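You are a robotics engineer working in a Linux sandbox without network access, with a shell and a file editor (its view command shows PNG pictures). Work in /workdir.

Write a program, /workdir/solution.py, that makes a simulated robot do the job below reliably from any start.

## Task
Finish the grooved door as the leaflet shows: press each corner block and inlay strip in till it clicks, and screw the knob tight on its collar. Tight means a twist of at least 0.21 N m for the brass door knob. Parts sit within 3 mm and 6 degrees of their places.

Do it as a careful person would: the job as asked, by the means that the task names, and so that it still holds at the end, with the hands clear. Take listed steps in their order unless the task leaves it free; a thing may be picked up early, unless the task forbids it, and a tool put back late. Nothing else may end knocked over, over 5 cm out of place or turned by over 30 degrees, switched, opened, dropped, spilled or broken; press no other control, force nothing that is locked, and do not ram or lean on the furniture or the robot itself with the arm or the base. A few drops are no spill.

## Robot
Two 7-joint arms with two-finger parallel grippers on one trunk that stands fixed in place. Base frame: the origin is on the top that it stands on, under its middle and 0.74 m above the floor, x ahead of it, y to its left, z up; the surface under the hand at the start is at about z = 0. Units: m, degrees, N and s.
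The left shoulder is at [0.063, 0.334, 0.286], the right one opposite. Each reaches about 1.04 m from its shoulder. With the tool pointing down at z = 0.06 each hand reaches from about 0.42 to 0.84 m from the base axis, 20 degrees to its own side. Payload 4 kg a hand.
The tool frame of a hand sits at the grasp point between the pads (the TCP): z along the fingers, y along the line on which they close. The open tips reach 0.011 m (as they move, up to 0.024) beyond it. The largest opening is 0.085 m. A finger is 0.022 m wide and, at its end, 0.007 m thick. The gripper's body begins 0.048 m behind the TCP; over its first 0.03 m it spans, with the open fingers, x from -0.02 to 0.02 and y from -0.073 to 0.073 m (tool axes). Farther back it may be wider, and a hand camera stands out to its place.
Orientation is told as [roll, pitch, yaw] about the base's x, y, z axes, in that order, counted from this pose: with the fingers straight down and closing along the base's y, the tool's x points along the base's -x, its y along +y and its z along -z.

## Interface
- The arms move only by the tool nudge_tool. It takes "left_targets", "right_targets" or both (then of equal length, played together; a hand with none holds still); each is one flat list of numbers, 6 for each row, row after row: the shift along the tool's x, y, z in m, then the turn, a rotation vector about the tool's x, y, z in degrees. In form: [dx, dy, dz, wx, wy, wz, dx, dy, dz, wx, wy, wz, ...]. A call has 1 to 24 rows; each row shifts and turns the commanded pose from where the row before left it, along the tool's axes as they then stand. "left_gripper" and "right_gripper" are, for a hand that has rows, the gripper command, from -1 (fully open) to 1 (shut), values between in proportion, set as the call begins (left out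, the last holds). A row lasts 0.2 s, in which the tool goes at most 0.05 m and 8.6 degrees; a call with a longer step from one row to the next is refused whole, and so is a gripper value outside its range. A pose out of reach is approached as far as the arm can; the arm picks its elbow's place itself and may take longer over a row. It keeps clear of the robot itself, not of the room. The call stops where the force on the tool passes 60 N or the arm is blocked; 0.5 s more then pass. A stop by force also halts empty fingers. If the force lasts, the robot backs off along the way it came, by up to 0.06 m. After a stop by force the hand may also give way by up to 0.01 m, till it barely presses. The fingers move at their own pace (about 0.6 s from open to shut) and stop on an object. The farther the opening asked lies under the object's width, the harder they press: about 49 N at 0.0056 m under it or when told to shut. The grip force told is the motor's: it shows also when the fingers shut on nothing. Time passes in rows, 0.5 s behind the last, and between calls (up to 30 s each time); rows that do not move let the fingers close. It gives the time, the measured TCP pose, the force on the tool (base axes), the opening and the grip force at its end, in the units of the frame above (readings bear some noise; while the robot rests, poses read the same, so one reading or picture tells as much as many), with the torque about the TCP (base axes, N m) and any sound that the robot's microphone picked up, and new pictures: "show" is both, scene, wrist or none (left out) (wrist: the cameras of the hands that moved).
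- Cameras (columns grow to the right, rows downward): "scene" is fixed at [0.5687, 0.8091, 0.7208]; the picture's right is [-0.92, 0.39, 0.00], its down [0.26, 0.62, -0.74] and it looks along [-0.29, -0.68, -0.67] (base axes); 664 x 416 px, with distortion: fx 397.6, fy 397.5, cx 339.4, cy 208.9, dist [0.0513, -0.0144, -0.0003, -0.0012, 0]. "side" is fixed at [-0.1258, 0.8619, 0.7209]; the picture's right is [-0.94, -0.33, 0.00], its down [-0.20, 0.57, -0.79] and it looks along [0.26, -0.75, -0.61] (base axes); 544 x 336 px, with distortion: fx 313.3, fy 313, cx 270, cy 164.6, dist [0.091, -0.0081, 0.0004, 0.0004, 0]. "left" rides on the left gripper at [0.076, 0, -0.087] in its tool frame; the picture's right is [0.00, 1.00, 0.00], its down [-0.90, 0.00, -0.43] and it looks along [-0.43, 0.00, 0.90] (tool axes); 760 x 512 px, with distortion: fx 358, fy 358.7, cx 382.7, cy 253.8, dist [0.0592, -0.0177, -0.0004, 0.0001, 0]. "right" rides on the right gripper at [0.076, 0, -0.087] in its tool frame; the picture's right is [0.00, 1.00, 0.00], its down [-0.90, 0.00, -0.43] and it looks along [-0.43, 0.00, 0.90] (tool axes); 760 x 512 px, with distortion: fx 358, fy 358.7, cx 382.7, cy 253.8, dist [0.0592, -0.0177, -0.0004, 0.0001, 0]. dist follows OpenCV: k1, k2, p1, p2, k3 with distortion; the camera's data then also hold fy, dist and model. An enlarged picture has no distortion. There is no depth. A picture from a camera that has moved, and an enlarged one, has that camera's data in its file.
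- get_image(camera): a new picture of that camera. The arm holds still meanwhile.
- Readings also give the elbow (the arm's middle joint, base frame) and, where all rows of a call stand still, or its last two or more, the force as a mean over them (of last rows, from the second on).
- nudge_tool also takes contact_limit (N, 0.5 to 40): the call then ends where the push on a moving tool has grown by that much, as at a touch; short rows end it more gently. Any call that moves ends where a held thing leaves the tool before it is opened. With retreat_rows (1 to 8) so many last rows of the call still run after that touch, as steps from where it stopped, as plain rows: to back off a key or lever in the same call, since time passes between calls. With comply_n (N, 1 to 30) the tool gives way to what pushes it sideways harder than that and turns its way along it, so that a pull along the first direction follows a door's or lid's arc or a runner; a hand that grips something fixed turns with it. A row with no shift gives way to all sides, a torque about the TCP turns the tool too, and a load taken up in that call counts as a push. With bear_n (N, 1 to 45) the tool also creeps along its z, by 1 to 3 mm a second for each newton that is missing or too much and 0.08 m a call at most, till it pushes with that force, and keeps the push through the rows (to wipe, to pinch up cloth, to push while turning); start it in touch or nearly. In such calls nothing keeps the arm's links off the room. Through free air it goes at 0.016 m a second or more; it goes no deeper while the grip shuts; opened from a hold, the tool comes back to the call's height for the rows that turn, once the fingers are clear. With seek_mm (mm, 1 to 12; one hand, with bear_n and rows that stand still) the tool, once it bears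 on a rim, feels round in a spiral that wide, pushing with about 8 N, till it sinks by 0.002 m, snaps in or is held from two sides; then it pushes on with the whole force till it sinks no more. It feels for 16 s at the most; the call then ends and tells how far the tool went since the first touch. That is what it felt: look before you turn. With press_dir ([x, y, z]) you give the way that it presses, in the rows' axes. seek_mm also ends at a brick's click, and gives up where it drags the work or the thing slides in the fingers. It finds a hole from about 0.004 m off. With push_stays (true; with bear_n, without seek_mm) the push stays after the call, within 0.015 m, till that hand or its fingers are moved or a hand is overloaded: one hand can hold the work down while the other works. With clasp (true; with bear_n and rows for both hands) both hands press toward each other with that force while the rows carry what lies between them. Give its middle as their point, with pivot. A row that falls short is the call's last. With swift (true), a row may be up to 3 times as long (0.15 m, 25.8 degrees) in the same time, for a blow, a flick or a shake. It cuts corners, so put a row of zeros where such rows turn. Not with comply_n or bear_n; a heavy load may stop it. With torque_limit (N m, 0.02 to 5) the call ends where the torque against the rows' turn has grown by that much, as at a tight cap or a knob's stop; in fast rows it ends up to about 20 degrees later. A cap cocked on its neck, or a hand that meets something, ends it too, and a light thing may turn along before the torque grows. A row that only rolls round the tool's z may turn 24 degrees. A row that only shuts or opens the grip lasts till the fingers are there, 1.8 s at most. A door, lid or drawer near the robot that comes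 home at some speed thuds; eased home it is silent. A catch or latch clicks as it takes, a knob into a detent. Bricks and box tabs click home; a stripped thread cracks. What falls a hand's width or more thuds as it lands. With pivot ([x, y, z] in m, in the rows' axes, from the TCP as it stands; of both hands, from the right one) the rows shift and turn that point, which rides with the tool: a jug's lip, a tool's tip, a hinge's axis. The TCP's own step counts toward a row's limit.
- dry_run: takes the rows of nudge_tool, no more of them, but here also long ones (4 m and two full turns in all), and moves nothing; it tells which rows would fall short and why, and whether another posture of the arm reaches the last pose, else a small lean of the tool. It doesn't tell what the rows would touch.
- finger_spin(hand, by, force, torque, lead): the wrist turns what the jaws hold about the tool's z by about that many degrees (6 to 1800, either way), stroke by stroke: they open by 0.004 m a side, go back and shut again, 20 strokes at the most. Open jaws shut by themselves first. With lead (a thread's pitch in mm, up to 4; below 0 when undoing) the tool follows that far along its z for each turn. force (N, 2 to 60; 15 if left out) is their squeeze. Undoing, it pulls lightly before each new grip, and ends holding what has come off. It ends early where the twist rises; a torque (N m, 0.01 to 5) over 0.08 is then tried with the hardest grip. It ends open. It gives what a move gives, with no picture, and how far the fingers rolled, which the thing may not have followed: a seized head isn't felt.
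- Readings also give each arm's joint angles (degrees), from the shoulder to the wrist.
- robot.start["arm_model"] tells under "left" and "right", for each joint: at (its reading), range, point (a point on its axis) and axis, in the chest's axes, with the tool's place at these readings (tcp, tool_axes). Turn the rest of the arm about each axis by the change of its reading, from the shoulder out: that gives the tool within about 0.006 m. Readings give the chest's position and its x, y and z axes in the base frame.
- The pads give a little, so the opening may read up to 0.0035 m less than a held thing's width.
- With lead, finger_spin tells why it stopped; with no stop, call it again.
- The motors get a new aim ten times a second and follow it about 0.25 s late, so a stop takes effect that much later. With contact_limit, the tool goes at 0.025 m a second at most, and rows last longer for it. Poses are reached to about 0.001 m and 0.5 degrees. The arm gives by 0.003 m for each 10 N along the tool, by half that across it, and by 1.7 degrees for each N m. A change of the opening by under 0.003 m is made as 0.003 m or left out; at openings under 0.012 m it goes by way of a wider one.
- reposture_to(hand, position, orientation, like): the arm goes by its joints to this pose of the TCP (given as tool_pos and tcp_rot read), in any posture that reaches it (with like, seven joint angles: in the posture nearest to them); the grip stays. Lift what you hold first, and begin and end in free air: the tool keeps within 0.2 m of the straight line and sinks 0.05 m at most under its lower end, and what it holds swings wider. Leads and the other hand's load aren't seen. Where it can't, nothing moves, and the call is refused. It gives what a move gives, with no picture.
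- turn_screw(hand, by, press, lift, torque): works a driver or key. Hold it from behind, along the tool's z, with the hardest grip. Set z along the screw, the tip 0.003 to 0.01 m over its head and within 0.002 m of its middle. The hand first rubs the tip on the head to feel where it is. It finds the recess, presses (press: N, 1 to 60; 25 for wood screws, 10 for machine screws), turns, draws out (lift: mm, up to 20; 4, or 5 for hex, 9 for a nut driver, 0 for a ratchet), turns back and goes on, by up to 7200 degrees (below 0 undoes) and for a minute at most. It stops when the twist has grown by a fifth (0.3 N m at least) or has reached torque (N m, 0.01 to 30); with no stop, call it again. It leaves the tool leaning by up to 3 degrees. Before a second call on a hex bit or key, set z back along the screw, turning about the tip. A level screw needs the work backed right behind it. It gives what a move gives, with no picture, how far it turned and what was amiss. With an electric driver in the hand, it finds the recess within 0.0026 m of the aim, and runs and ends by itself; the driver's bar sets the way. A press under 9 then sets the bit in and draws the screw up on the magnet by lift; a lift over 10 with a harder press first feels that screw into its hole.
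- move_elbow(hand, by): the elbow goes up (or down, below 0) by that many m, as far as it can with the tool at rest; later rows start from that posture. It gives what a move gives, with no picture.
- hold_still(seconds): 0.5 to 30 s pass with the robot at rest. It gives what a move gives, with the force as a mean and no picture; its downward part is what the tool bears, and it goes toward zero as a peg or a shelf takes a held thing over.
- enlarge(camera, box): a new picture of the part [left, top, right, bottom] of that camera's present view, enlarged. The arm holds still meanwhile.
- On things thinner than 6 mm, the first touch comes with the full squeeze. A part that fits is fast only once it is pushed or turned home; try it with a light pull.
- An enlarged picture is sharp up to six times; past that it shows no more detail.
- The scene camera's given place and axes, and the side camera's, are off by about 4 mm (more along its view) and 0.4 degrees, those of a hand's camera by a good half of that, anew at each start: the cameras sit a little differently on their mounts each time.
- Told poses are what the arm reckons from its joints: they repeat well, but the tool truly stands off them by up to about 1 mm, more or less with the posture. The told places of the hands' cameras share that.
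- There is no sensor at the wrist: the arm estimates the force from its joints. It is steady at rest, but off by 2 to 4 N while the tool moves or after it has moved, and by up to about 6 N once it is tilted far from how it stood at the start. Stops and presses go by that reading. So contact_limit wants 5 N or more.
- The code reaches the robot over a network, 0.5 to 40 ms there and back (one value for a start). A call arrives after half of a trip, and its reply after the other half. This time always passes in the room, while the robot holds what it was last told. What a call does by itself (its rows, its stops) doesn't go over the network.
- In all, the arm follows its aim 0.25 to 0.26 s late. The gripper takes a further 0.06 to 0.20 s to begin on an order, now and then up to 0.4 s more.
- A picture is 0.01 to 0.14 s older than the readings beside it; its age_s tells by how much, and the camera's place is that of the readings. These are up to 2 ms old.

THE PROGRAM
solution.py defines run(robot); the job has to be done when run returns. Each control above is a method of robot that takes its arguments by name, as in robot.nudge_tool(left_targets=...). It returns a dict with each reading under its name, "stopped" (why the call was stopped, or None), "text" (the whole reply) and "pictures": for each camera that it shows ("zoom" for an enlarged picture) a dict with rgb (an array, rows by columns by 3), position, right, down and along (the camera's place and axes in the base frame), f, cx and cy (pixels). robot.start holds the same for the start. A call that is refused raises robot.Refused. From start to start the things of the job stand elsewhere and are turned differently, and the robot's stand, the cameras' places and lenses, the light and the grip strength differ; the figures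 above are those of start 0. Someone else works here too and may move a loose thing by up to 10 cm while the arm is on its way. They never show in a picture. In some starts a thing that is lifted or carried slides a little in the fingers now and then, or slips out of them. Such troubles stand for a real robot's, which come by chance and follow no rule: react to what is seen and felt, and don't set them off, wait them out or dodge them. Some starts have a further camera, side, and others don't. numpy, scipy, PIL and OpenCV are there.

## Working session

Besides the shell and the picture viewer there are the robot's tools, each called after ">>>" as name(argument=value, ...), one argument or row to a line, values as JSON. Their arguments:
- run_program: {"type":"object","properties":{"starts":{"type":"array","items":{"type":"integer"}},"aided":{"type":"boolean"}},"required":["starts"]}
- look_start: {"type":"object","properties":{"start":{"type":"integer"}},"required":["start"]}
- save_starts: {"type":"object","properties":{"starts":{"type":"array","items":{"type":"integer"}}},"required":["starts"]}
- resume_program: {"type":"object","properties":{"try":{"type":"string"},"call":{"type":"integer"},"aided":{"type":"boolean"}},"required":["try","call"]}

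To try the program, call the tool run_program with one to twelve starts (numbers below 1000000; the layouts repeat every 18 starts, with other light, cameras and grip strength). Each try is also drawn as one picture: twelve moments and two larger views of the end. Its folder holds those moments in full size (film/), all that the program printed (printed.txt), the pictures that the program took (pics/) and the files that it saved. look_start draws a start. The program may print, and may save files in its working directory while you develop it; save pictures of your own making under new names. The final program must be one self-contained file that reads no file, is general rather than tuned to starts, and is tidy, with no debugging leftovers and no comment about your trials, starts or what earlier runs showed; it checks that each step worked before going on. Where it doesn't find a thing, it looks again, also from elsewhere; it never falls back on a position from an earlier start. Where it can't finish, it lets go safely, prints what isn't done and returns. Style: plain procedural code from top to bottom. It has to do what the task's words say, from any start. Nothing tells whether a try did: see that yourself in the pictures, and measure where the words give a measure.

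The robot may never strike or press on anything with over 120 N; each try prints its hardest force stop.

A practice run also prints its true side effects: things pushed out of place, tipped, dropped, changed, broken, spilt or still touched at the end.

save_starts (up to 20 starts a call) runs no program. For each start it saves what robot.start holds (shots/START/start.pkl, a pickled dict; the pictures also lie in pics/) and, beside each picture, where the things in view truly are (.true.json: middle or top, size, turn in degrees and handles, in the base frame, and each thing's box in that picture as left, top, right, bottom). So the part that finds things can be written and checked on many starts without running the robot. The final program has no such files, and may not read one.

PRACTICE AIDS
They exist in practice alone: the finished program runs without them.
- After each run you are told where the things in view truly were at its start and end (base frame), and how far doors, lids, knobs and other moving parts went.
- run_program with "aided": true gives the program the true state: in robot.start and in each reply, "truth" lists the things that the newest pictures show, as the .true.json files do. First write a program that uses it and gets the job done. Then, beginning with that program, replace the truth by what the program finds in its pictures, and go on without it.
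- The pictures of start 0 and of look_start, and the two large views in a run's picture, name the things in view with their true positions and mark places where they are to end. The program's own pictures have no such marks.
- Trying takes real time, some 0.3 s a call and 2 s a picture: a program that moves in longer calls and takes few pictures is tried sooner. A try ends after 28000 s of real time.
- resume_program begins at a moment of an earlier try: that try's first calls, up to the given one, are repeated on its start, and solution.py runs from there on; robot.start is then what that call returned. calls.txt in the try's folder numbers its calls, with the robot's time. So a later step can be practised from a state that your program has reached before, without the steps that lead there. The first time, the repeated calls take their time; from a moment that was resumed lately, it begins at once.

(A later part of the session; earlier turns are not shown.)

```bash
cd /workdir; ls runs/032_start258/pics | head -80; ls runs/032_start258/film; cat dev/mont.py; cat dev/build.sh; cat dev/hooks.py
```

```text
000_left.json
000_left.png
000_right.json
000_right.png
000_scene.json
000_scene.png
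000_side.json
000_side.png
001_left.json
001_left.png
002_right.json
002_right.png
003_scene.json
003_scene.png
004_right.json
004_right.png
005_left.json
005_left.png
006_side.json
006_side.png
012_left.json
012_left.png
014_left.json
014_left.png
016_left.json
016_left.png
020_right.json
020_right.png
023_right.json
023_right.png
027_right.json
027_right.png
029_right.json
029_right.png
032_zoom.json
032_zoom.png
036_zoom.json
036_zoom.png
048_zoom.json
048_zoom.png
051_zoom.json
051_zoom.png
052_right.json
052_right.png
060_zoom.json
060_zoom.png
061_right.json
061_right.png
081_zoom.json
081_zoom.png
088_zoom.json
088_zoom.png
097_zoom.json
097_zoom.png
099_zoom.json
099_zoom.png
1001_zoom.json
1001_zoom.png
1004_right.json
1004_right.png
1006_right.json
1006_right.png
1008_right.json
1008_right.png
100_left.json
100_left.png
1010_right.json
1010_right.png
1013_left.json
1013_left.png
1015_left.json
1015_left.png
1018_left.json
1018_left.png
1020_left.json
1020_left.png
1025_left.json
1025_left.png
1029_left.json
1029_left.png
00_0s.png
01_61s.png
02_144s.png
03_231s.png
04_454s.png
05_805s.png
06_1161s.png
07_1455s.png
08_2003s.png
09_2502s.png
10_3299s.png
11_3608s.png
import sys,cv2,numpy as np
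def mont(files,out,cols=2,scale=1.0):
    ims=[cv2.imread(f) if isinstance(f,str) else f for f in files]
    h=max(i.shape[0] for i in ims);w=max(i.shape[1] for i in ims)
    rows=(len(ims)+cols-1)//cols
    M=np.zeros((rows*h,cols*w,3),np.uint8)
    for k,i in enumerate(ims):
        M[k//cols*h:k//cols*h+i.shape[0],k%cols*w:k%cols*w+i.shape[1]]=i
    if scale!=1: M=cv2.resize(M,None,fx=scale,fy=scale,interpolation=cv2.INTER_AREA if scale<1 else cv2.INTER_CUBIC)
    cv2.imwrite(out,M)
if __name__=='__main__':
    mont(sys.argv[4:],sys.argv[1],int(sys.argv[2]),float(sys.argv[3]))
#!/bin/bash
# build.sh            -> final solution.py ; build.sh dev [extra.py..] -> with hooks
cd /workdir
if [ -z "$1" ]; then cat dev/src/*.py > solution.py; else shift; (echo "import os; os.environ['OPENBLAS_NUM_THREADS']=os.environ['OMP_NUM_THREADS']='1'"; cat dev/src/*.py dev/hooks.py "$@") > solution.py; fi
python3 -m py_compile solution.py && wc -l solution.py; python3 -m pyflakes solution.py 2>/dev/null


# ================= dev hooks (never in the final file) =================
import pickle, time, traceback, functools, sys
cv2.setNumThreads(1)
np.set_printoptions(precision=4, suppress=True, linewidth=200)
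MM = np.array([1e3, 1e3, 1e3, 1, 1, 1])
DBG = SimpleNamespace(n=0, truth={}, tag='', calls=0, depth=0, stack=[])
CALLF = open('calls.pkl', 'wb'); LOGF = open('log.txt', 'a')
def log(*a): print('[%.0f #%d]' % (S.reading['t'], DBG.calls) + ' ' * DBG.depth, *a, file=LOGF, flush=True)
def notes(r=None):
    r = r or S.reading
    return [l[:200] for l in r['text'].split('\n') if not l.startswith(('t:', 'head pan', 'left_', 'right_', 'chest', 'stops so')) and 'joints allow' not in l]
def st(h, tag=''):
    r = S.reading; log(tag, r[h+'_tool_pos'], r[h+'_tcp_rot'], 'F', r[h+'_force'], 'T', r[h+'_ft_torque'], 'w', r[h+'_grip_width'])
def state():
    keep = {k: getattr(S, k, None) for k in ('door', 'mount', 'leaflet', 'leaflet_pose', 'boards', 'done', 'not_there', 'load', 'arms', 'parking', 'snaps')}
    keep['loose'] = [SimpleNamespace(**{a: b for a, b in vars(p).items() if a != 'view'}) for p in getattr(S, 'loose', [])]
    return keep
def _trouble(self, *a):
    Exception.__init__(self, *a); self.told = 1; log('X', sys._getframe(1).f_code.co_name, 'TROUBLE', *a)
Trouble.__init__ = _trouble
_make_view = make_view
def make_view(picture, hand=None):
    v = _make_view(picture, hand)
    DBG.n += 1; v.n = DBG.n
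    d = dict(picture); d['rgb'] = cv2.imencode('.png', np.asarray(picture['rgb'])[..., ::-1])[1]
    pickle.dump(dict(picture=d, hand=hand, reading={k: x for k, x in S.reading.items() if k != 'pictures'}, S=state(), tag='/'.join(DBG.stack), truth=DBG.truth, call=DBG.calls), open('v%03d.pkl' % DBG.n, 'wb'))
    return v
class Spy:
    def __init__(s, robot): s.r = robot; s.start = robot.start; s.Refused = robot.Refused
    def __getattr__(s, name):
        def call(**k):
            out = getattr(s.r, name)(**k)
            DBG.calls += 1
            pickle.dump((name, k, {a: b for a, b in out.items() if a not in ('pictures', 'truth')}), CALLF); CALLF.flush()
            if 'truth' in out and out.get('pictures'): DBG.truth = out['truth']
            if name not in ('get_image', 'enlarge', 'dry_run'):
                n = notes(out)
                if n: print('[%.0f #%d]   ! %s: %s' % (out['t'], DBG.calls, name, n), file=LOGF, flush=True)
            return out
        return call
def brief(x):
    if isinstance(x, np.ndarray) and x.shape == (4, 4): return 'P(%s|%s)' % (np.round(x[:3, 3] * 1e3, 1), np.round(Rotation.from_matrix(x[:3, :3]).as_euler('xyz', degrees=True), 1))
    if isinstance(x, np.ndarray): return str((x * MM).round(2) if x.shape == (6,) else x.round(4))
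    if isinstance(x, float): return '%.4f' % x
    if isinstance(x, SimpleNamespace):
        if hasattr(x, 'rgb'): return 'v%d' % x.n
        return '{' + ' '.join('%s=%s' % (k, brief(v.round() if k == 'joints' else v)) for k, v in vars(x).items() if k in ('hand', 'kind', 'pose', 'joints', 'cost', 'gap', 'load', 'grip', 'opening', 'share', 'count', 'giving', 'taking', 'merit', 'sweep')) + '}'
    if isinstance(x, (list, tuple)): return '[%d]' % len(x)
    return str(x)
def trace(name, args=True, enter=False, after=None):
    f = globals()[name]
    @functools.wraps(f)
    def g(*a, **k):
        t0 = time.process_time()
        if enter: log('>', name, *(brief(x) for x in a if args))
        DBG.stack.append(name); DBG.depth += enter
        try: r = f(*a, **k)
        except Trouble as e:
            DBG.stack.pop(); DBG.depth -= enter
            if not hasattr(e, 'told'): e.told = 1; log('X', name, 'TROUBLE', e)
            raise
        DBG.stack.pop(); DBG.depth -= enter
        cpu = time.process_time() - t0
        if not enter or r is not None or after: log('<', name, *(brief(x) for x in a if args and not enter), '->', brief(r), after(r, *a) if after else '', '(cpu %.1f)' % cpu if cpu > 1 else '')
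        return r
    globals()[name] = g
_fit = fit
def fit(*a, **k):
    r = _fit(*a, **k); DBG.fit = r; return r
_best_fit = best_fit
def best_fit(*a):
    r = _best_fit(*a); DBG.fit = r; return r
lastfit = lambda *a: 'share %.2f n %d v%d' % (DBG.fit.share, DBG.fit.count, DBG.n)
def tool_state(r, hand, *a):
    x = S.reading; return '%s F%s w%s' % (brief(tool_pose(hand)), x[hand + '_force'], x[hand + '_grip_width'])
for n in ('fit_part', 'pick_up', 'hand_over', 'set_down', 'insert', 'press_home', 'screw_tight', 'back_off', 'search_near', 'drag'):
    if n in globals(): trace(n, enter=True, args=n in ('fit_part', 'search_near'))
trace('survey', enter=True, after=lambda r: '%s boards %d ' % (brief(S.door), len(S.boards)) + ' '.join('%s%s' % (p.kind, middle_of(p)[:2].round(3)) for p in S.loose))
trace('examine', args=False, after=lambda r, p: brief(p) + ' v%d' % DBG.n)
trace('recognise', args=False)
for n in ('plan_handover', 'find_door', 'plan_stroke', 'plan_laying'): trace(n, args=False)
_plan_grasp = plan_grasp
def plan_grasp(*a):
    r = _plan_grasp(*a)
    if not DBG.stack or DBG.stack[-1] not in ('plan_laying', 'drag'): log('< plan_grasp ->', brief(r))
    return r
trace('take_posture')
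trace('calibrate_camera', after=lambda r, h: brief(step_between(CAMERA_MOUNT, S.mount[h])))
trace('see_load', args=False, after=lambda r, h, o, v: 'grip change %s %s' % (brief(step_between(tool_pose(o) @ S.load[o].grip, r)), lastfit()))
trace('see_door', args=False, after=lastfit); trace('see_on_stud', args=False, after=lambda r, *a: '%s %.1f %s' % (r[0], r[1] * 1e3, lastfit()))
trace('aim', args=False, after=lambda r, h, s: 'to go ' + brief(step_between(tool_pose(h), r)))
for n in ('feel_towards', 'close_on'): trace(n, args=False, after=tool_state)
trace('press', args=False)
_nudge = nudge
def nudge(hand, rows, **o):
    r = _nudge(hand, rows, **o)
    if 'bear_n' in o or 'torque_limit' in o: log('nudge', {a: b for a, b in o.items() if a != 'press_dir'}, tool_state(r, hand), 'T', S.reading[hand + '_ft_torque'])
    return r
_run = run
def run(robot):
    try: _run(Spy(robot))
    finally: log('END seated', S.done, 'cpu %.0f' % time.process_time())
```

```bash
cd /workdir; cat dev/src/90_run.py; cat dev/src/40_motion.py
```

```text
# ---------------------------------------------------------------- the job

def holder():
    return next((hand for hand in HANDS if S.load[hand]), None)


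def take_hold(kind, seat):
    """Picks a part of the kind up, or at least slides one to where it can be picked up."""
    part = find(kind, (S.door @ seat)[:3, 3])
    plan = plan_grasp(part, seat)
    if plan:
        pick_up(part, plan)
    else:
        drag(part, seat)


def fetch(kind, seat):
    """Gets a part of the kind into a hand that can seat it; gives the posture for doing so."""
    for _ in range(12):
        hand = holder()
        if not hand:
            take_hold(kind, seat)
        elif S.load[hand].mishaps >= 2:
            set_down(hand)
        else:
            measure_grip(hand)
            seating = plan_seating(hand, S.load[hand], seat)
            if seating:
                return seating
            handover = kind in STRIP_LENGTH and plan_handover(hand, seat)
            if handover:
                hand_over(handover)
            else:
                set_down(hand)
    raise Trouble("the %s could not be gripped for its seat" % kind)


def fit_part(kind, seat):
    """Takes the next part to its seat, unless it has got there already, and makes it fast."""
    if holder() or not S.placed:
        S.placed = False
        seating = fetch(kind, seat)
        go_alone(seating)
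        S.placed = True
        insert(seating.hand, seating.seat)
    if kind == "knob":
        screw_tight(seat)
    elif kind == "collar":
        check_collar(seat)
    else:
        press_home(kind, seat)


def persist(tries, step, *arguments):
    """Tries a step until it works, backing off after each mishap; tells whether it did."""
    for _ in range(tries):
        try:
            step(*arguments)
            return True
        except Trouble as trouble:
            print("Mishap: %s." % trouble)
            back_off()
    return False


def get_ready():
    """Learns where the cameras sit and where the door and everything round it lie."""
    for hand in HANDS:
        calibrate_camera(hand)
    if not locate_leaflet(locate_door(), 0.025):
        S.leaflet = moved(S.door, [LEAFLET_ZONE])
    S.parking = {hand: find_parking(hand) for hand in HANDS}
    survey()


def lay_aside():
    if holder():
        set_down(holder())


def lower_and_let_go(hand):
    """Puts the held part down on whatever lies under it."""
    nudge(hand, rows_through(hand, [shift(0, 0, -tool_pose(hand)[2, 3]) @ tool_pose(hand)], 0.005), contact_limit=6)
    let_go(hand)
    rise(hand, HOVER)


def clear_hands():
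    for hand in sorted(HANDS, key=is_parked):
        park(hand)


def run(robot):
    start = robot.start
    S.robot, S.reading, S.random = robot, start, np.random.default_rng(1)
    S.arms = {hand: read_arm(start, hand) for hand in HANDS}
    S.mount, S.load = dict.fromkeys(HANDS, CAMERA_MOUNT), dict.fromkeys(HANDS)
    S.lens = {hand: make_view(start["pictures"][hand], hand) for hand in HANDS}
    S.leaflet_pose, S.leaflet, S.boards = None, [], []
    S.loose, S.hunches, S.not_there, S.shunned, S.done, S.snaps = [], [], [], [], 0, 0
    if persist(2, get_ready):
        for kind, seat in SEATS:
            S.snaps, S.placed, S.lost_at = 0, False, None
            if not persist(12, fit_part, kind, seat):
                break
            S.done += 1
        if not persist(2, lay_aside) and holder():
            persist(1, lower_and_let_go, holder())
        persist(3, clear_hands)
    if S.done < len(SEATS):
        print("Not done: %s." % ", ".join(kind for kind, _ in SEATS[S.done:]))
    else:
        print("The door is finished.")
# ---------------------------------------------------------------- moving

def tool_pose(hand):
    pose = shift(*S.reading[hand + "_tool_pos"])
    pose[:3, :3] = Rotation.from_euler("xyz", S.reading[hand + "_tcp_rot"], degrees=True).as_matrix()
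    return pose @ DOWN


def joints_of(hand):
    return np.array(S.reading[hand + "_joint angles"], float)


def opening_of(hand):
    return float(np.clip(S.reading[hand + "_grip_width"], 0, WIDEST))


def force_on(hand):
    return np.array(S.reading[hand + "_force"], float)


def down_for(hand):
    """Straight down, in the tool's axes."""
    return (-tool_pose(hand)[2, :3]).tolist()


def command(control, **arguments):
    """Runs one of the robot's controls, keeps its readings and counts the snaps heard."""
    try:
        S.reading = getattr(S.robot, control)(**arguments)
    except S.robot.Refused as refusal:
        raise Trouble("%s was refused: %s" % (control, refusal))
    S.snaps += sum(line.count("snap") for line in S.reading["text"].splitlines() if line.startswith("heard"))
    return S.reading


def nudge(hand, rows, **options):
    """Plays rows of steps; tells whether a stop or the arm's reach ended them."""
    for first in range(0, len(rows), 24):
        flat = [float(value) for row in rows[first:first + 24] for value in row]
        reply = command("nudge_tool", **{hand + "_targets": flat}, **options)
        if reply["stopped"] or "out of reach" in reply["text"]:
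            return True
    return False


def rows_through(hand, poses, stride=0.048):
    """Rows that take the tool from where it is through the poses, in straight lines."""
    poses = [tool_pose(hand)] + poses_through(tool_pose(hand), poses, stride)
    return [step_between(a, b) for a, b in zip(poses, poses[1:])]


def is_at(hand, pose, distance, angle):
    error = step_between(tool_pose(hand), pose)
    return norm(error[:3]) <= distance and norm(error[3:]) <= angle


def move_through(hand, poses, stride=0.048, **options):
    """Straight moves that must not be stopped."""
    if nudge(hand, rows_through(hand, poses, stride), **options):
        raise Trouble("the %s hand was stopped on its way" % hand)


def move(hand, pose, stride=0.03, **options):
    move_through(hand, [pose], stride, **options)


def move_exactly(hand, pose, distance=0.0007, angle=0.4):
    for _ in range(4):
        if is_at(hand, pose, distance, angle):
            return
        move(hand, pose)
    if not is_at(hand, pose, 0.004, 2):
        raise Trouble("the %s hand did not get to its place" % hand)


def rise(hand, height):
    """Lifts the tool straight up, also when it was pressing."""
    goal = shift(0, 0, height) @ tool_pose(hand)
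    move(hand, goal, 0.015)
    if goal[2, 3] - tool_pose(hand)[2, 3] > 0.004:
        move(hand, goal)


def has_lost_load(hand):
    return bool(S.load[hand]) and opening_of(hand) < S.load[hand].width - 0.006


def check_load(hand):
    if has_lost_load(hand):
        raise Trouble("the %s slipped out of the fingers" % S.load[hand].kind)


def back_off():
    """After a mishap: notes what the hands still hold, and draws them away from whatever they are at."""
    command("hold_still", seconds=1)
    for hand in HANDS:
        if has_lost_load(hand):
            S.load[hand], S.lost_at = None, tool_pose(hand)[:3, 3]
        elif S.load[hand]:
            S.load[hand].mishaps += 1
    for hand in sorted(HANDS, key=lambda hand: bool(S.load[hand])):
        if tool_pose(hand)[2, 3] < 0.075:
            hemmed_in = nudge(hand, rows_through(hand, [shift(0, 0, 0.045) @ tool_pose(hand)], 0.015))
        else:
            hemmed_in = not S.load[hand] and norm(tool_pose(hand)[:3, 3] - tool_pose(OTHER[hand])[:3, 3]) < 0.2
        if hemmed_in:
            nudge(hand, [np.array([0, 0, -0.015, 0, 0, 0])] * 3)


def set_opening(hand, opening):
    """Opens or shuts the fingers, and waits until they rest."""
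    for _ in range(3):
        before = opening_of(hand)
        if abs(before - opening) < 0.0012:
            return
        nudge(hand, [np.zeros(6)], **{hand + "_gripper": float(np.clip(1 - 2 * opening / WIDEST, -1, 1))})
        if abs(opening_of(hand) - before) < 0.0003:
            return


def poses_along(hand, route):
    """Tool poses, a row apart, along straight lines in the joints."""
    poses = []
    for start, end in zip(route, route[1:]):
        fine = forward(hand, np.linspace(start, end, 13))[1]
        steps = np.array([step_between(a, b) for a, b in zip(fine, fine[1:])])
        count = int(np.ceil(12 * max(norm(steps[:, :3], axis=1).max() / 0.044, norm(steps[:, 3:], axis=1).max() / 7.8)))
        poses += list(forward(hand, np.linspace(start, end, max(count, 1) + 1))[1][1:])
    return poses


def take_posture(hand, joints):
    """Moves an arm by its joints, or by rows along the same way if the robot declines that."""
    pose = forward(hand, joints)[1][0]
    angles = Rotation.from_matrix((pose @ DOWN)[:3, :3]).as_euler("xyz", degrees=True)
    try:
        command("reposture_to", hand=hand, position=pose[:3, 3].tolist(), orientation=angles.tolist(), like=joints.tolist())
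    except Trouble:
        move_through(hand, poses_along(hand, [joints_of(hand), joints]))
    if S.reading["stopped"]:
        raise Trouble("the %s hand was stopped on its way" % hand)


def travel(posture):
    """Takes an arm through free air to a posture: by rows where they lead it well, else by its joints."""
    hand = posture.hand
    route = [joints_of(hand)] + plan_route(hand, posture.joints)
    poses = poses_along(hand, route)
    postures = follow(hand, route[0], poses + poses_through(poses[-1], posture.poses))
    way, work = postures[:len(poses)], postures[len(poses):]
    low, high = S.arms[hand].limits.T
    if ((postures > np.minimum(low, route[0] - 1)) & (postures < np.maximum(high, route[0] + 1))).all() \
            and np.abs(way[-1] - posture.joints).max() < 60 and passage_check(hand, posture.joints)(way) \
            and clearance(hand, work).min() > min(posture.gap, 0.02) - 0.003:
        move_through(hand, poses)
    else:
        for start, end in zip(route, route[1:]):
            for joints in joint_line(start, end, 60)[1:]:
                take_posture(hand, joints)
    move_exactly(hand, posture.poses[0], 0.004, 2)


def find_parking(hand):
    """A posture well out to the arm's own side."""
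    outwards = 1 if hand == "left" else -1
    for bearing, height in product((60, 45, 30, 15, 0, -15), (0.2, 0.34)):
        pose = shift(*S.arms[hand].points[0, :2], height) @ turn(Z, outwards * bearing) @ shift(0.3) @ turn(Z, 180) @ DOWN
        joints = inverse(hand, pose)[len(SWIVELS) // 2]
        centres, radii = spheres(hand, joints, finger_spheres(WIDEST))
        if np.isfinite(joints).all() and (distance_to(tall_things(), centres[0]) - radii).min() > 0.03:
            return SimpleNamespace(hand=hand, joints=joints, poses=[pose], gap=0.03)
    return SimpleNamespace(hand=hand, joints=joints_of(hand), poses=[tool_pose(hand)], gap=0.0)


def is_parked(hand):
    return is_at(hand, S.parking[hand].poses[0], 0.02, 10)


def park(hand):
    if not is_parked(hand):
        travel(S.parking[hand])


def go_alone(posture):
    """Takes an arm to a posture, with the other one out of its way; a posture that it misses is shunned from then on."""
    park(OTHER[posture.hand])
    S.shunned.append(posture)
    travel(posture)
    S.shunned.pop()
```

```bash
cd /workdir; cp solution.py dev/final_032.py; dev/build.sh dev
```

```text
2145 solution.py
```

```bash
cd /workdir/runs/032_start258/pics; ls | grep png | sort -n | awk -F_ '$1>=120 && $1<=200' | tr '\n' ' '; python3 /workdir/dev/mont.py /tmp/m258.png 4 0.5 $(ls | grep png | sort -n | awk -F_ '$1>=120 && $1<=200')
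```

```text
126_zoom.png 129_zoom.png 141_zoom.png 147_right.png 149_right.png 152_zoom.png 155_zoom.png 167_zoom.png 176_zoom.png 180_zoom.png 188_zoom.png 200_zoom.png 
```

View /tmp/m258.png

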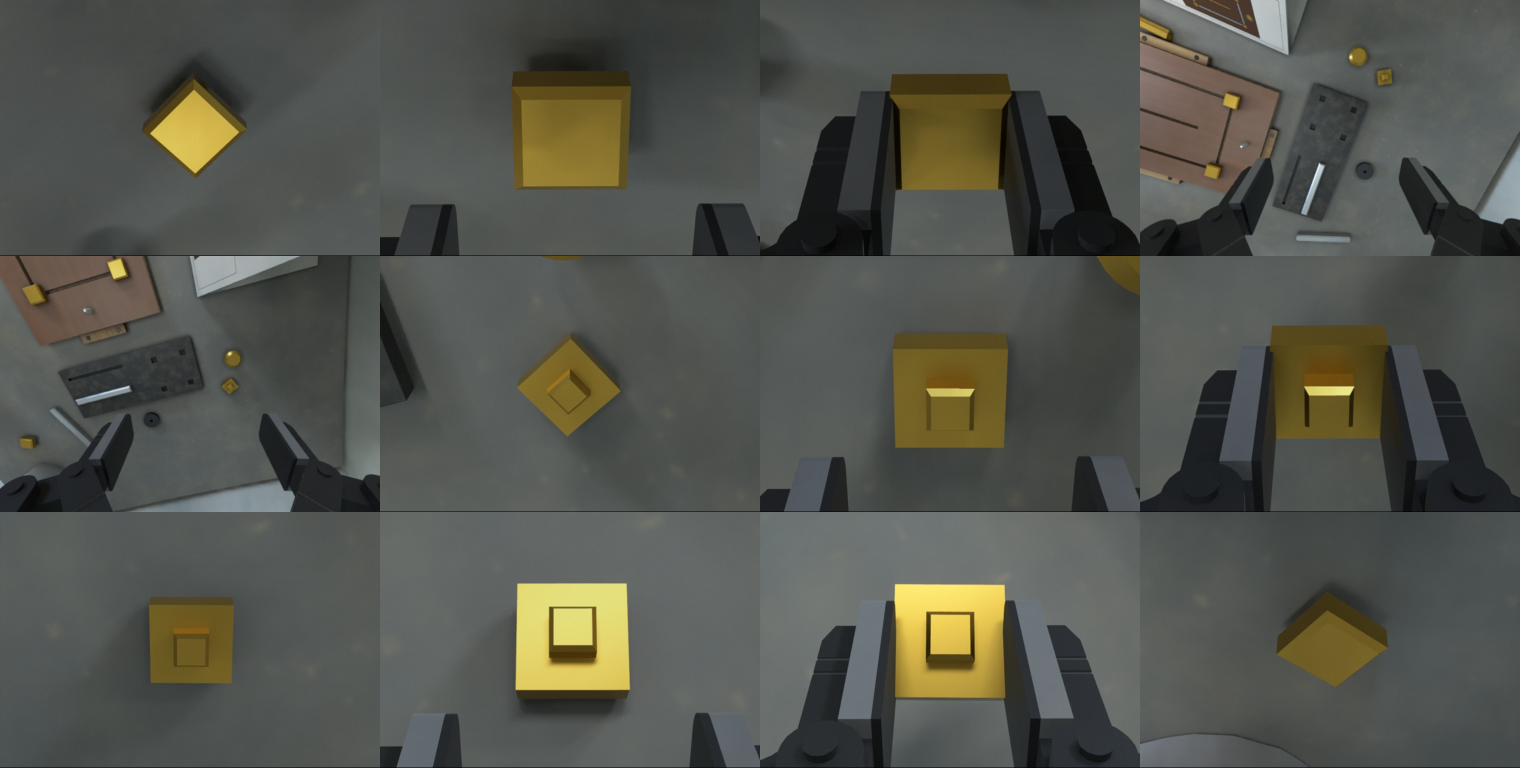

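>>> run_program(
  starts=[258,261,263],
)

```text
start 258: the program ran to its end; ended at 1137 s after 764 calls; force stops 0; side effects: none; picture: runs/033_start258/film.png
truly, at the start (base frame, m): knob collar middle [0.349, -0.24, 0.004], turned 120.0 degrees; corner block middle [0.08, -0.217, 0.008], turned -25.0 degrees; corner block middle [0.162, -0.005, 0.008], turned 55.0 degrees; corner block middle [0.108, -0.08, 0.008], turned 145.0 degrees; corner block middle [0.598, -0.199, 0.008], turned 121.0 degrees; long inlay strip middle [0.357, 0.397, 0.014], turned 0.0 degrees; long inlay strip middle [0.496, 0.544, 0.006], turned 179.0 degrees; short inlay strip middle [0.182, -0.212, 0.006], turned -163.0 degrees; short inlay strip middle [0.285, -0.155, 0.014], turned -90.0 degrees; brass inlay strip middle [0.472, 0.233, 0.006], turned -95.0 degrees; brass door knob middle [0.54, -0.148, 0.015], turned 45.0 degrees; short strip board middle [0.347, -0.143, 0.006], turned -90.0 degrees; leaflet middle [0.61, 0.172, 0.133], turned -92.0 degrees; grooved laminate door middle [0.33, 0.15, 0.018], turned -90.0 degrees; long strip board middle [0.356, 0.442, 0.006], turned -90.0 degrees
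truly, at the end (base frame, m): knob collar middle [0.33, -0.01, 0.022], turned 150.0 degrees; corner block middle [0.262, 0.03, 0.02], turned -90.0 degrees; corner block middle [0.398, 0.03, 0.02], turned 0.0 degrees; corner block middle [0.398, 0.27, 0.02], turned 90.0 degrees; corner block middle [0.262, 0.27, 0.02], turned -90.0 degrees; long inlay strip middle [0.398, 0.15, 0.02], turned -90.0 degrees; long inlay strip middle [0.262, 0.15, 0.02], turned 90.0 degrees; short inlay strip middle [0.33, 0.27, 0.02], turned -90.0 degrees; short inlay strip middle [0.33, 0.03, 0.02], turned -90.0 degrees; brass inlay strip middle [0.33, 0.15, 0.02], turned 90.0 degrees; brass door knob middle [0.33, -0.01, 0.041], turned 59.0 degrees; short strip board middle [0.347, -0.143, 0.006], turned -90.0 degrees; long strip board middle [0.356, 0.442, 0.006], turned -90.0 degrees
Mishap: the left hand was stopped on its way.
Mishap: the left hand was stopped on its way.
Mishap: the right hand was stopped on its way.
The door is finished.

start 261: the program ran to its end; ended at 1061 s after 792 calls; force stops 0; side effects: none; picture: runs/033_start261/film.png
truly, at the start (base frame, m): knob collar middle [0.145, -0.038, 0.004], turned -152.0 degrees; corner block middle [0.147, -0.123, 0.008], turned 52.0 degrees; corner block middle [0.333, -0.239, 0.008], turned 169.0 degrees; corner block middle [0.465, -0.245, 0.008], turned 40.0 degrees; corner block middle [0.505, -0.156, 0.008], turned -76.0 degrees; long inlay strip middle [0.484, 0.14, 0.006], turned -97.0 degrees; long inlay strip middle [0.36, 0.444, 0.014], turned 1.0 degrees; short inlay strip middle [0.063, -0.201, 0.006], turned -33.0 degrees; short inlay strip middle [0.094, 0.068, 0.006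], turned -146.0 degrees; brass inlay strip middle [0.228, 0.611, 0.006], turned -41.0 degrees; brass door knob middle [0.374, -0.291, 0.015], turned 170.0 degrees; leaflet middle [0.619, 0.14, 0.133], turned -90.0 degrees; short strip board middle [0.348, -0.142, 0.006], turned -90.0 degrees; grooved laminate door middle [0.33, 0.15, 0.018], turned -90.0 degrees; long strip board middle [0.36, 0.444, 0.006], turned -89.0 degrees
truly, at the end (base frame, m): knob collar middle [0.33, -0.01, 0.022], turned 161.0 degrees; corner block middle [0.262, 0.03, 0.02], turned 90.0 degrees; corner block middle [0.398, 0.27, 0.02], turned -90.0 degrees; corner block middle [0.262, 0.27, 0.02], turned -180.0 degrees; corner block middle [0.398, 0.03, 0.02], turned -90.0 degrees; long inlay strip middle [0.398, 0.15, 0.02], turned 90.0 degrees; long inlay strip middle [0.262, 0.15, 0.02], turned -90.0 degrees; short inlay strip middle [0.33, 0.27, 0.02], turned 90.0 degrees; short inlay strip middle [0.33, 0.03, 0.02], turned 90.0 degrees; brass inlay strip middle [0.33, 0.15, 0.02], turned 90.0 degrees; brass door knob middle [0.33, -0.01, 0.041], turned -177.0 degrees; short strip board middle [0.347, -0.142, 0.006], turned -90.0 degrees; long strip board middle [0.36, 0.444, 0.006], turned -89.0 degrees
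Mishap: the right hand was stopped on its way.
Mishap: the right hand was stopped on its way.
Mishap: the right hand was stopped on its way.
The door is finished.

start 263: the program ran to its end; ended at 871 s after 639 calls; force stops 0; side effects: none; picture: runs/033_start263/film.png
truly, at the start (base frame, m): knob collar middle [0.448, -0.281, 0.004], turned 103.0 degrees; corner block middle [0.464, -0.154, 0.008], turned -163.0 degrees; corner block middle [0.497, -0.094, 0.008], turned -149.0 degrees; corner block middle [0.307, -0.119, 0.009], turned 98.0 degrees; corner block middle [0.283, -0.288, 0.008], turned -124.0 degrees; long inlay strip middle [0.262, 0.355, 0.014], turned 8.0 degrees; long inlay strip middle [0.256, 0.399, 0.014], turned 8.0 degrees; short inlay strip middle [0.026, -0.176, 0.006], turned 140.0 degrees; short inlay strip middle [0.28, -0.404, 0.006], turned -102.0 degrees; brass inlay strip middle [0.247, 0.529, 0.006], turned 19.0 degrees; brass door knob middle [0.527, -0.283, 0.015], turned -179.0 degrees; leaflet middle [0.556, 0.19, 0.133], turned -95.0 degrees; grooved laminate door middle [0.28, 0.1, 0.018], turned -90.0 degrees; short strip board middle [0.298, -0.192, 0.006], turned -90.0 degrees
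truly, at the end (base frame, m): knob collar middle [0.279, -0.06, 0.022], turned -167.0 degrees; corner block middle [0.212, 0.22, 0.02], turned -90.0 degrees; corner block middle [0.348, 0.22, 0.02], turned -90.0 degrees; corner block middle [0.347, -0.02, 0.02], turned 180.0 degrees; corner block middle [0.211, -0.02, 0.02], turned -90.0 degrees; long inlay strip middle [0.348, 0.1, 0.02], turned -90.0 degrees; long inlay strip middle [0.212, 0.1, 0.02], turned -90.0 degrees; short inlay strip middle [0.279, -0.02, 0.02], turned -90.0 degrees; short inlay strip middle [0.28, 0.22, 0.02], turned 90.0 degrees; brass inlay strip middle [0.28, 0.1, 0.02], turned -90.0 degrees; brass door knob middle [0.279, -0.06, 0.041], turned -136.0 degrees; long strip board middle [0.256, 0.4, 0.006], turned -82.0 degrees; short strip board middle [0.298, -0.192, 0.006], turned -90.0 degrees
The door is finished.
```

```bash
cd /workdir/runs/032_start258; awk '$1>=213 && $1<=275' calls.txt | awk '{printf "%s:%s:%s ", $1,$2,$4}'; echo; cd pics; F=$(ls | grep png | sort -n | awk -F_ '$1>=240 && $1<=305' | head -12); echo $F; python3 /workdir/dev/mont.py /tmp/m258.png 4 0.5 $F; for f in $F; do python3 -c "
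import json,sys
d=json.load(open('$f'.replace('png','json'))); print('$f', [round(x,3) for x in d['position']], [round(x,2) for x in d['along']])"; done
```

```text
213:300.8:nudge_tool 214:300.8:enlarge 215:306.6:nudge_tool 216:310.3:reposture_to 217:313.5:reposture_to 218:316.8:reposture_to 219:320.0:reposture_to 220:323.3:reposture_to 221:323.3:enlarge 222:324.9:hold_still 223:326.1:nudge_tool 224:327.3:nudge_tool 225:327.3:enlarge 226:341.7:nudge_tool 227:341.7:get_image 228:343.5:nudge_tool 229:343.5:get_image 230:347.3:nudge_tool 231:347.3:enlarge 232:351.4:nudge_tool 233:354.9:reposture_to 234:358.2:reposture_to 235:361.4:reposture_to 236:364.6:reposture_to 237:366.0:reposture_to 238:366.0:enlarge 239:366.8:nudge_tool 240:367.5:nudge_tool 241:368.2:nudge_tool 242:369.0:nudge_tool 243:369.7:nudge_tool 244:371.4:nudge_tool 245:372.6:nudge_tool 246:373.3:nudge_tool 247:374.4:nudge_tool 248:375.3:nudge_tool 249:375.4:enlarge 250:384.6:nudge_tool 251:385.6:nudge_tool 252:387.3:nudge_tool 253:388.2:nudge_tool 254:389.3:nudge_tool 255:391.8:nudge_tool 256:392.9:nudge_tool 257:392.9:enlarge 258:398.8:nudge_tool 259:400.7:nudge_tool 260:400.7:enlarge 261:401.6:nudge_tool 262:402.3:nudge_tool 263:403.0:nudge_tool 264:403.7:nudge_tool 265:405.4:nudge_tool 266:406.6:nudge_tool 267:407.3:nudge_tool 268:408.6:nudge_tool 269:409.6:nudge_tool 270:409.6:enlarge 271:415.6:nudge_tool 272:416.5:nudge_tool 273:418.5:nudge_tool 274:419.4:nudge_tool 275:420.3:nudge_tool 
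245_zoom.png 254_zoom.png 258_zoom.png 261_right.png 263_right.png 265_zoom.png 273_zoom.png 284_zoom.png 293_zoom.png 296_zoom.png
245_zoom.png [0.442, -0.407, 0.217] [0.08, 0.05, -1.0]
254_zoom.png [0.457, -0.32, 0.163] [0.21, -0.38, -0.9]
258_zoom.png [0.461, -0.322, 0.212] [0.21, -0.38, -0.9]
261_right.png [0.506, -0.287, 0.343] [-0.08, -0.34, -0.94]
263_right.png [0.522, -0.236, 0.343] [0.15, -0.32, -0.94]
265_zoom.png [0.49, -0.296, 0.208] [-0.25, -0.35, -0.9]
273_zoom.png [0.433, -0.297, 0.174] [0.08, -0.34, -0.94]
284_zoom.png [0.441, -0.33, 0.199] [0.07, -0.33, -0.94]
293_zoom.png [0.403, -0.403, 0.187] [-0.4, 0.14, -0.9]
296_zoom.png [0.387, -0.311, 0.139] [-0.58, -0.29, -0.76]
```

View /tmp/m258.png

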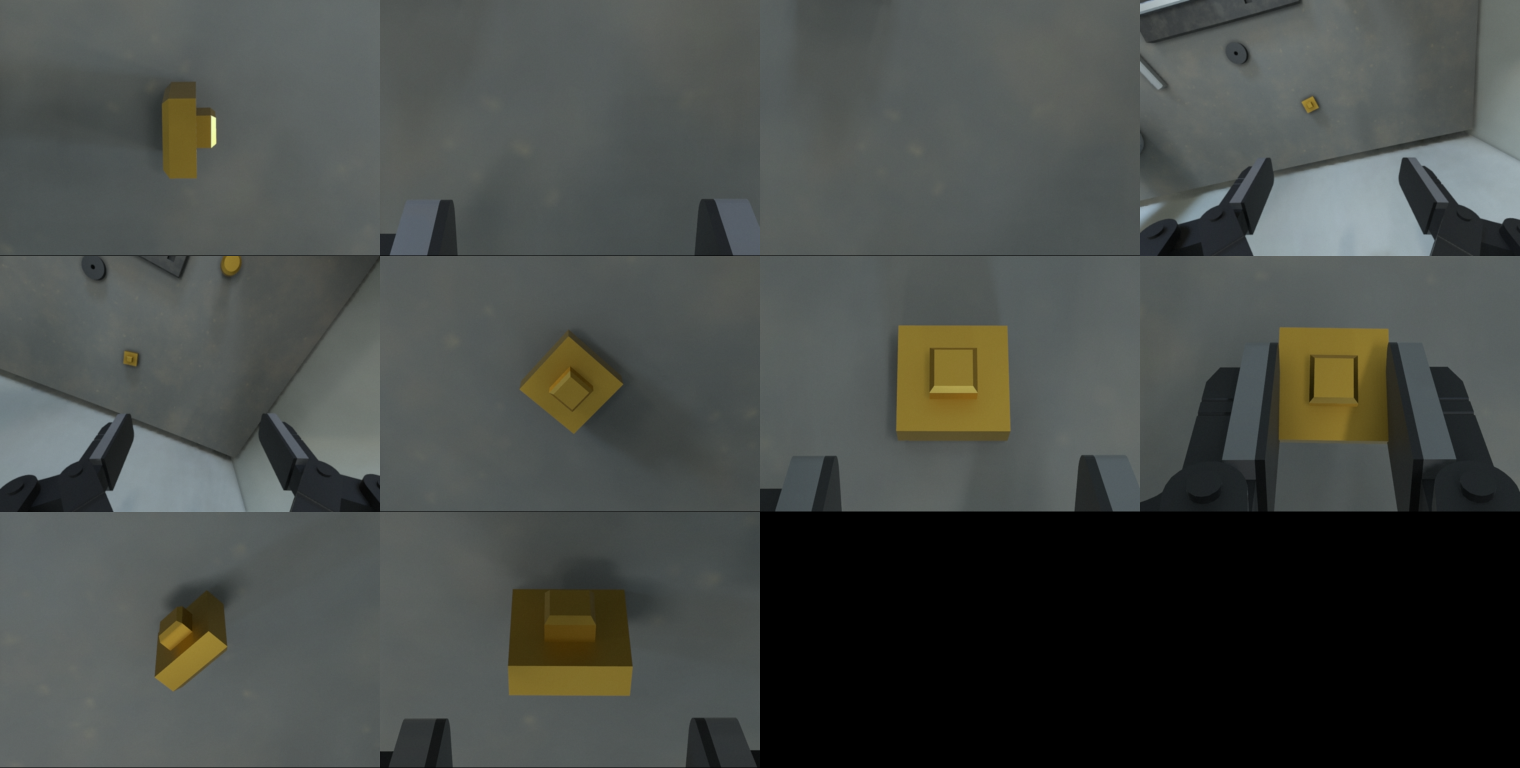

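```bash
cd /workdir/runs/032_start258; awk '$1>=275 && $1<=330' calls.txt | awk '{printf "%s:%s:%s ", $1,$2,$4}'; echo; cd pics; F=$(ls | grep png | sort -n | awk -F_ '$1>=297 && $1<=400' | head -12); echo $F; python3 /workdir/dev/mont.py /tmp/m258.png 4 0.5 $F; for f in $F; do python3 -c "
import json,sys
d=json.load(open('$f'.replace('png','json'))); print('$f', [round(x,3) for x in d['position']], [round(x,2) for x in d['along']])"; done
```

```text
275:420.3:nudge_tool 276:423.5:nudge_tool 277:424.6:nudge_tool 278:424.6:enlarge 279:430.2:nudge_tool 280:434.6:nudge_tool 281:434.7:enlarge 282:435.5:nudge_tool 283:436.2:nudge_tool 284:436.9:nudge_tool 285:438.7:nudge_tool 286:439.8:nudge_tool 287:440.5:nudge_tool 288:441.7:nudge_tool 289:442.6:nudge_tool 290:442.6:enlarge 291:448.4:nudge_tool 292:449.9:hold_still 293:452.8:nudge_tool 294:454.1:nudge_tool 295:454.1:get_image 296:455.7:nudge_tool 297:455.7:get_image 298:459.4:nudge_tool 299:459.4:enlarge 300:474.9:nudge_tool 301:474.9:enlarge 302:501.6:nudge_tool 303:501.6:get_image 304:505.0:nudge_tool 305:505.0:get_image 306:507.9:nudge_tool 307:508.0:get_image 308:511.2:nudge_tool 309:514.5:nudge_tool 310:516.5:nudge_tool 311:516.6:get_image 312:519.1:nudge_tool 313:519.1:get_image 314:522.3:nudge_tool 315:522.3:get_image 316:527.0:nudge_tool 317:527.0:get_image 318:545.1:nudge_tool 319:545.1:get_image 320:550.4:nudge_tool 321:551.3:nudge_tool 322:551.3:get_image 323:555.8:nudge_tool 324:555.8:get_image 325:559.8:nudge_tool 326:559.8:get_image 327:565.2:nudge_tool 328:566.3:nudge_tool 329:568.7:nudge_tool 330:568.7:get_image 
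307_zoom.png 315_zoom.png 319_zoom.png 328_zoom.png 334_right.png 336_right.png 338_zoom.png 340_zoom.png 343_right.png 345_right.png 347_right.png 351_left.png
307_zoom.png [0.376, -0.317, 0.153] [-0.57, -0.29, -0.76]
315_zoom.png [0.504, -0.249, 0.211] [-0.36, -0.23, -0.9]
319_zoom.png [0.409, -0.234, 0.178] [0.18, -0.29, -0.94]
328_zoom.png [0.427, -0.261, 0.203] [0.18, -0.28, -0.94]
334_right.png [0.587, -0.345, 0.343] [-0.19, 0.29, -0.94]
336_right.png [0.642, -0.355, 0.341] [-0.32, 0.15, -0.94]
338_zoom.png [0.515, -0.241, 0.214] [-0.3, 0.31, -0.9]
340_zoom.png [0.417, -0.236, 0.22] [0.3, 0.3, -0.9]
343_right.png [0.44, -0.412, 0.414] [-0.07, 0.34, -0.94]
345_right.png [0.192, 0.021, 0.414] [-0.3, -0.17, -0.94]
347_right.png [0.422, -0.152, 0.411] [0.0, -0.18, -0.98]
351_left.png [0.61, 0.599, 0.412] [-0.09, -0.16, -0.98]
```

View /tmp/m258.png

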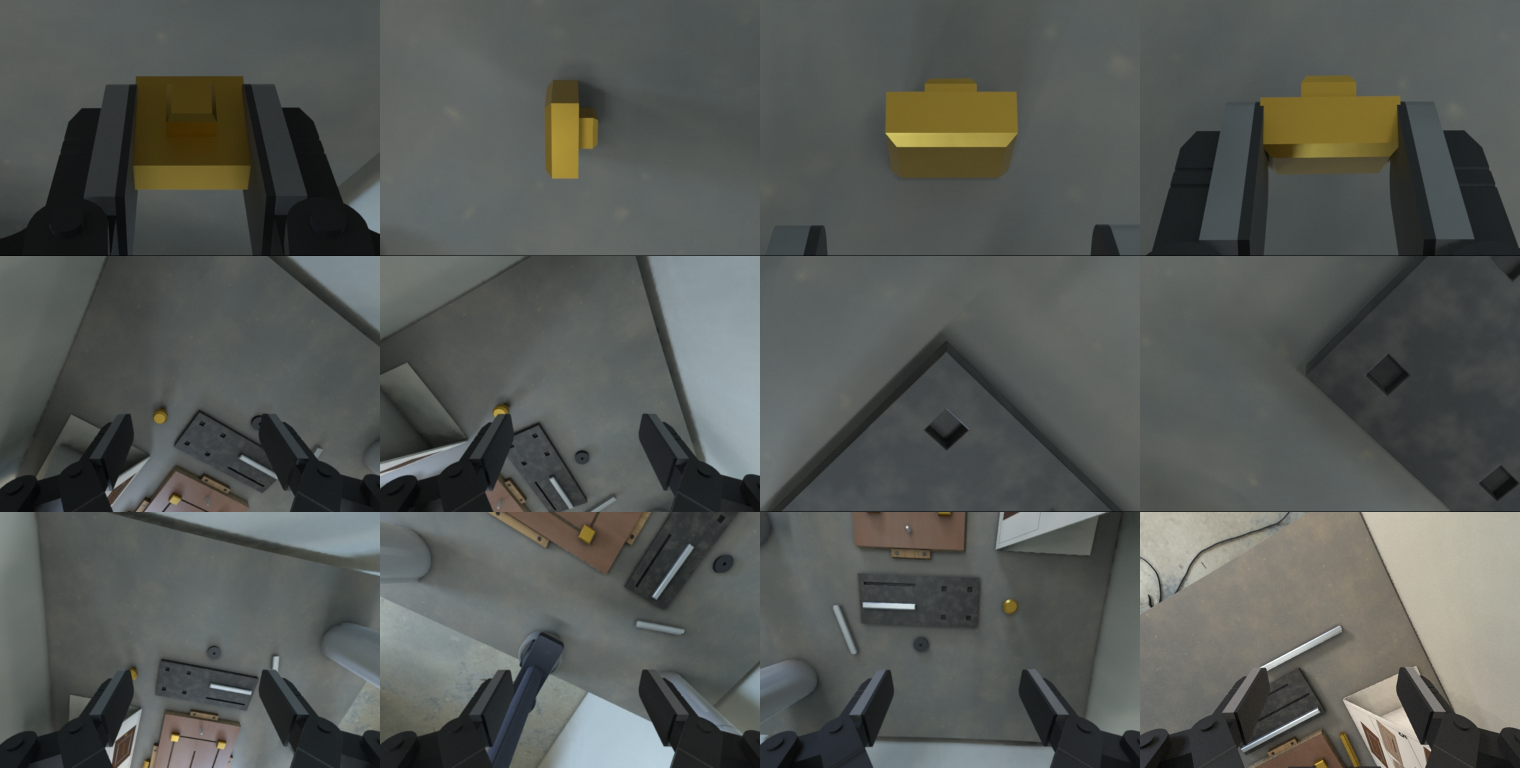

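```bash
cd /workdir; cat dev/src/30_arms.py | sed -n 120,290p
```

```text
def finger_points(opening):
    """Points on the fingers' outsides, in the tool frame, for close work."""
    profile = [(0, 0), (0, 0.004), (0, 0.009), (0, 0.015), (0.0035, 0), (0.0068, 0), (0.0075, 0.004), (0.0125, 0.009),
               (0.0135, 0.015), (0.0145, 0.023), (0.016, 0.033), (0.028, 0.036), (0.035, 0.045)]
    return np.array([(x * (PAD_HALF_WIDTH if out < 0.008 or back > 0.035 else 0.009), side * (opening / 2 + out),
                      tip_depth(opening) - back)
                     for x in np.linspace(-1, 1, 7) for out, back in profile for side in (-1, 1)])


def tall_things():
    return MAST + S.leaflet + moved(S.door, WALLS)


def trunks():
    return [solid(lathe((0, 0.048), (0.3, 0.048), sides=12) + S.arms[hand].points[0] * [1, 1, 0]) for hand in HANDS]


def board_solids():
    return [planes for board in S.boards for planes in moved(board.pose, BOARDS[board.kind].solids)]


def seated_parts():
    return [SimpleNamespace(kind=kind, pose=S.door @ seat) for kind, seat in SEATS[:S.done]]


def solids_of(parts):
    return [planes for part in parts for planes in moved(part.pose, SHAPES[part.kind].solids)]


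def things_near(point, but=None, reach=0.2):
    """The solids near a place that fingers have to keep off."""
    solids = [TABLE_TOP] + moved(S.door, [DOOR_SLAB, STUD] + CLEATS) + board_solids() + tall_things() + trunks()
    solids += solids_of(part for part in S.loose + seated_parts() if part is not but)
    return [planes for planes in solids if distance_to([planes], point[None])[0] < reach]


def hand_fits(tool, solids):
    """Whether the hand's body and camera keep off the solids."""
    return (distance_to(solids, place(tool, HAND_SPHERES[:, :3])) - HAND_SPHERES[:, 3]).min() > 0.005


def arm_solids(hand):
    """Rough solids round an arm and its hand, for telling what they hide from a camera."""
    points = forward(hand, joints_of(hand))[0][0]
    ends = [points[0] * [1, 1, 0], points[1], points[3], points[5], points[7] + (points[6] - points[7]) * 0.6]
    ball = lathe((-0.055, 0.03), (-0.02, 0.06), (0.02, 0.06), (0.055, 0.03), sides=6)
    fingers = moved(tool_pose(hand), [solid(piece) for piece in finger_pieces(opening_of(hand))])
    return [solid(np.vstack([a + ball, b + ball])) for a, b in zip(ends, ends[1:])] + fingers


def clearance(hand, joints, extra=NO_SPHERES, floor=TABLE_TOP, beside=None):
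    """For each row of joint angles, the least gap between the arm and tall things, the floor, itself and the other arm.

    The other arm is taken as it stands, or in the posture given as beside.
    """
    centres, radii = spheres(hand, joints, extra)
    other = OTHER[hand]
    if beside:
        theirs, their_radii = spheres(other, beside.joints, finger_spheres(0.016))
    else:
        theirs, their_radii = spheres(other, joints_of(other), finger_spheres(opening_of(other), S.load[other]))
    gaps = distance_to(tall_things() + [floor], centres[:, 6:]) - radii[6:]
    apart = np.add.outer(*(ARM_MARGIN * (np.arange(len(each)) < len(LINK_SPHERES)) for each in (radii, their_radii)))
    between = cdist(centres[:, 6:].reshape(-1, 3), theirs[0]).reshape(*gaps.shape, -1) - their_radii - apart[6:]
    outer = len(LINK_SPHERES) - 4
    within = (norm(centres[:, outer:, None] - centres[:, None, :TRUNK_SPHERES], axis=-1)
              - radii[outer:, None] - radii[:TRUNK_SPHERES])
    return np.minimum(np.minimum(gaps, between.min(2) - radii[6:]).min(1), within.min((1, 2)))


def best_posture(hand, poses, extra=NO_SPHERES, floor=TABLE_TOP, beside=None):
    """The easiest posture that carries the tool through all the poses, with its cost; None if there is none.

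    The other arm is taken to be parked, or in the posture given as beside.
    """
    joints = np.array([inverse(hand, pose) for pose in poses])
    usable = (np.abs(np.diff(joints, axis=0, prepend=joints[:1])) < 90).all((0, 2))
    if not usable.any():
        return None
    joints = joints[:, usable]
    beside = beside or S.parking[OTHER[hand]]
    gap = clearance(hand, joints.reshape(-1, 7), extra, floor, beside).reshape(len(poses), -1).min(0)
    limits = S.arms[hand].limits
    room = np.minimum(joints - limits[:, 0], limits[:, 1] - joints).min(0)
    cost = (np.maximum(0, 1 - room / [20, 20, 20, 8, 20, 15, 20]).sum(1) + (joints[0, :, 2] / 60) ** 2
            + 3 * np.maximum(0, 1 - gap / 0.03) + np.abs(joints[0] - joints_of(hand)).max(1) / 250)
    for shunned in S.shunned:
        cost += 3 * (shunned.hand == hand) * (np.abs(joints[0] - shunned.joints)[:, :4].max(1) < 20)
    cost[gap < 0.008] = np.inf
    best = cost.argmin()
    if np.isfinite(cost[best]):
        return SimpleNamespace(hand=hand, joints=joints[0, best], cost=cost[best], poses=poses, gap=gap[best])


def cheapest(choices):
    return min(filter(None, choices), key=lambda choice: choice.cost, default=None)


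def joint_line(start, end, degrees=2.5):
    return np.linspace(start, end, 2 + int(np.abs(end - start).max() / degrees))


def off_table(points):
    """How far points lie outside the part of the table from which a fallen thing can be picked up."""
    x, y, _ = place(inv(S.door), points).T
    behind_leaflet = 0.015 - distance_to(S.leaflet, points * [1, 1, 0] + [-0.12, 0, 0.001])
    return np.max([TABLE_X[0] - x, x - TABLE_X[1], TABLE_Y[0] - y, y - TABLE_Y[1], behind_leaflet - 0.04], axis=0)


def passage_check(hand, goal):
    """A test whether postures on the way to the goal leave enough room; less will do close to a narrow start or goal."""
    extra = finger_spheres(opening_of(hand), S.load[hand])
    ends = np.array([joints_of(hand), goal])
    end_gaps = clearance(hand, ends, extra, TRAVEL_FLOOR) - 0.003
    end_places = forward(hand, ends)[0][:, -1]

    def leaves_room(postures):
        places = forward(hand, postures)[0][:, -1]
        from_ends = norm(places[:, None] - end_places, axis=-1)
        if S.load[hand] and (off_table(places) > np.maximum(off_table(end_places).max() + 0.01, -0.04)).any():
            return False
        needed = np.minimum(0.025, (end_gaps + 0.15 * from_ends).min(1))
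        return (clearance(hand, postures, extra, TRAVEL_FLOOR) >= needed).all()

    return leaves_room


def highest_point(hand, postures):
    return forward(hand, postures)[1][:, 2, 3].max()


def plan_route(hand, goal):
    """Postures to go through, by straight lines in the joints, that keep the arm clear of everything and its load low."""
    start, leaves_room = joints_of(hand), passage_check(hand, goal)
    ceiling = highest_point(hand, [start, goal]) + (0.04 if S.load[hand] else np.inf)

    def is_clear(postures):
        return highest_point(hand, postures) < ceiling and leaves_room(postures)

    def branch_to(via, tree):
        nearest = sorted(tree[1:], key=lambda path: np.abs(path[-1] - via).sum())[:2]
        return next((path + [via] for path in tree[:1] + nearest if is_clear(joint_line(path[-1], via))), None)

    if is_clear(joint_line(start, goal)):
        return [goal]
    trees, routes = ([[start]], [[goal]]), []
    for attempt in range(1500):
        ceiling += 0.0003
        spread = S.random.uniform(4, min(50, 10 + attempt / 8)) * np.array([1, 1, 0.2, 1, 0.5, 0.7, 1])
        tree = min(trees, key=len)
        around = tree[S.random.integers(len(tree))][-1] if attempt % 2 else start + (goal - start) * S.random.random()
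        via = np.clip(S.random.normal(around, spread), *S.arms[hand].limits.T)
        if not is_clear(via):
            continue
        outward, inward = (branch_to(via, tree) for tree in trees)
        if outward and inward:
            routes.append(outward + inward[-2::-1])
        elif outward or inward:
            trees[inward is not None].append(outward or inward)
        if len(routes) >= 8:
            break
    if not routes:
        raise Trouble("no clear way for the %s arm" % hand)
    return min(routes, key=lambda route: np.abs(np.diff(route, axis=0)).sum())[1:]
```

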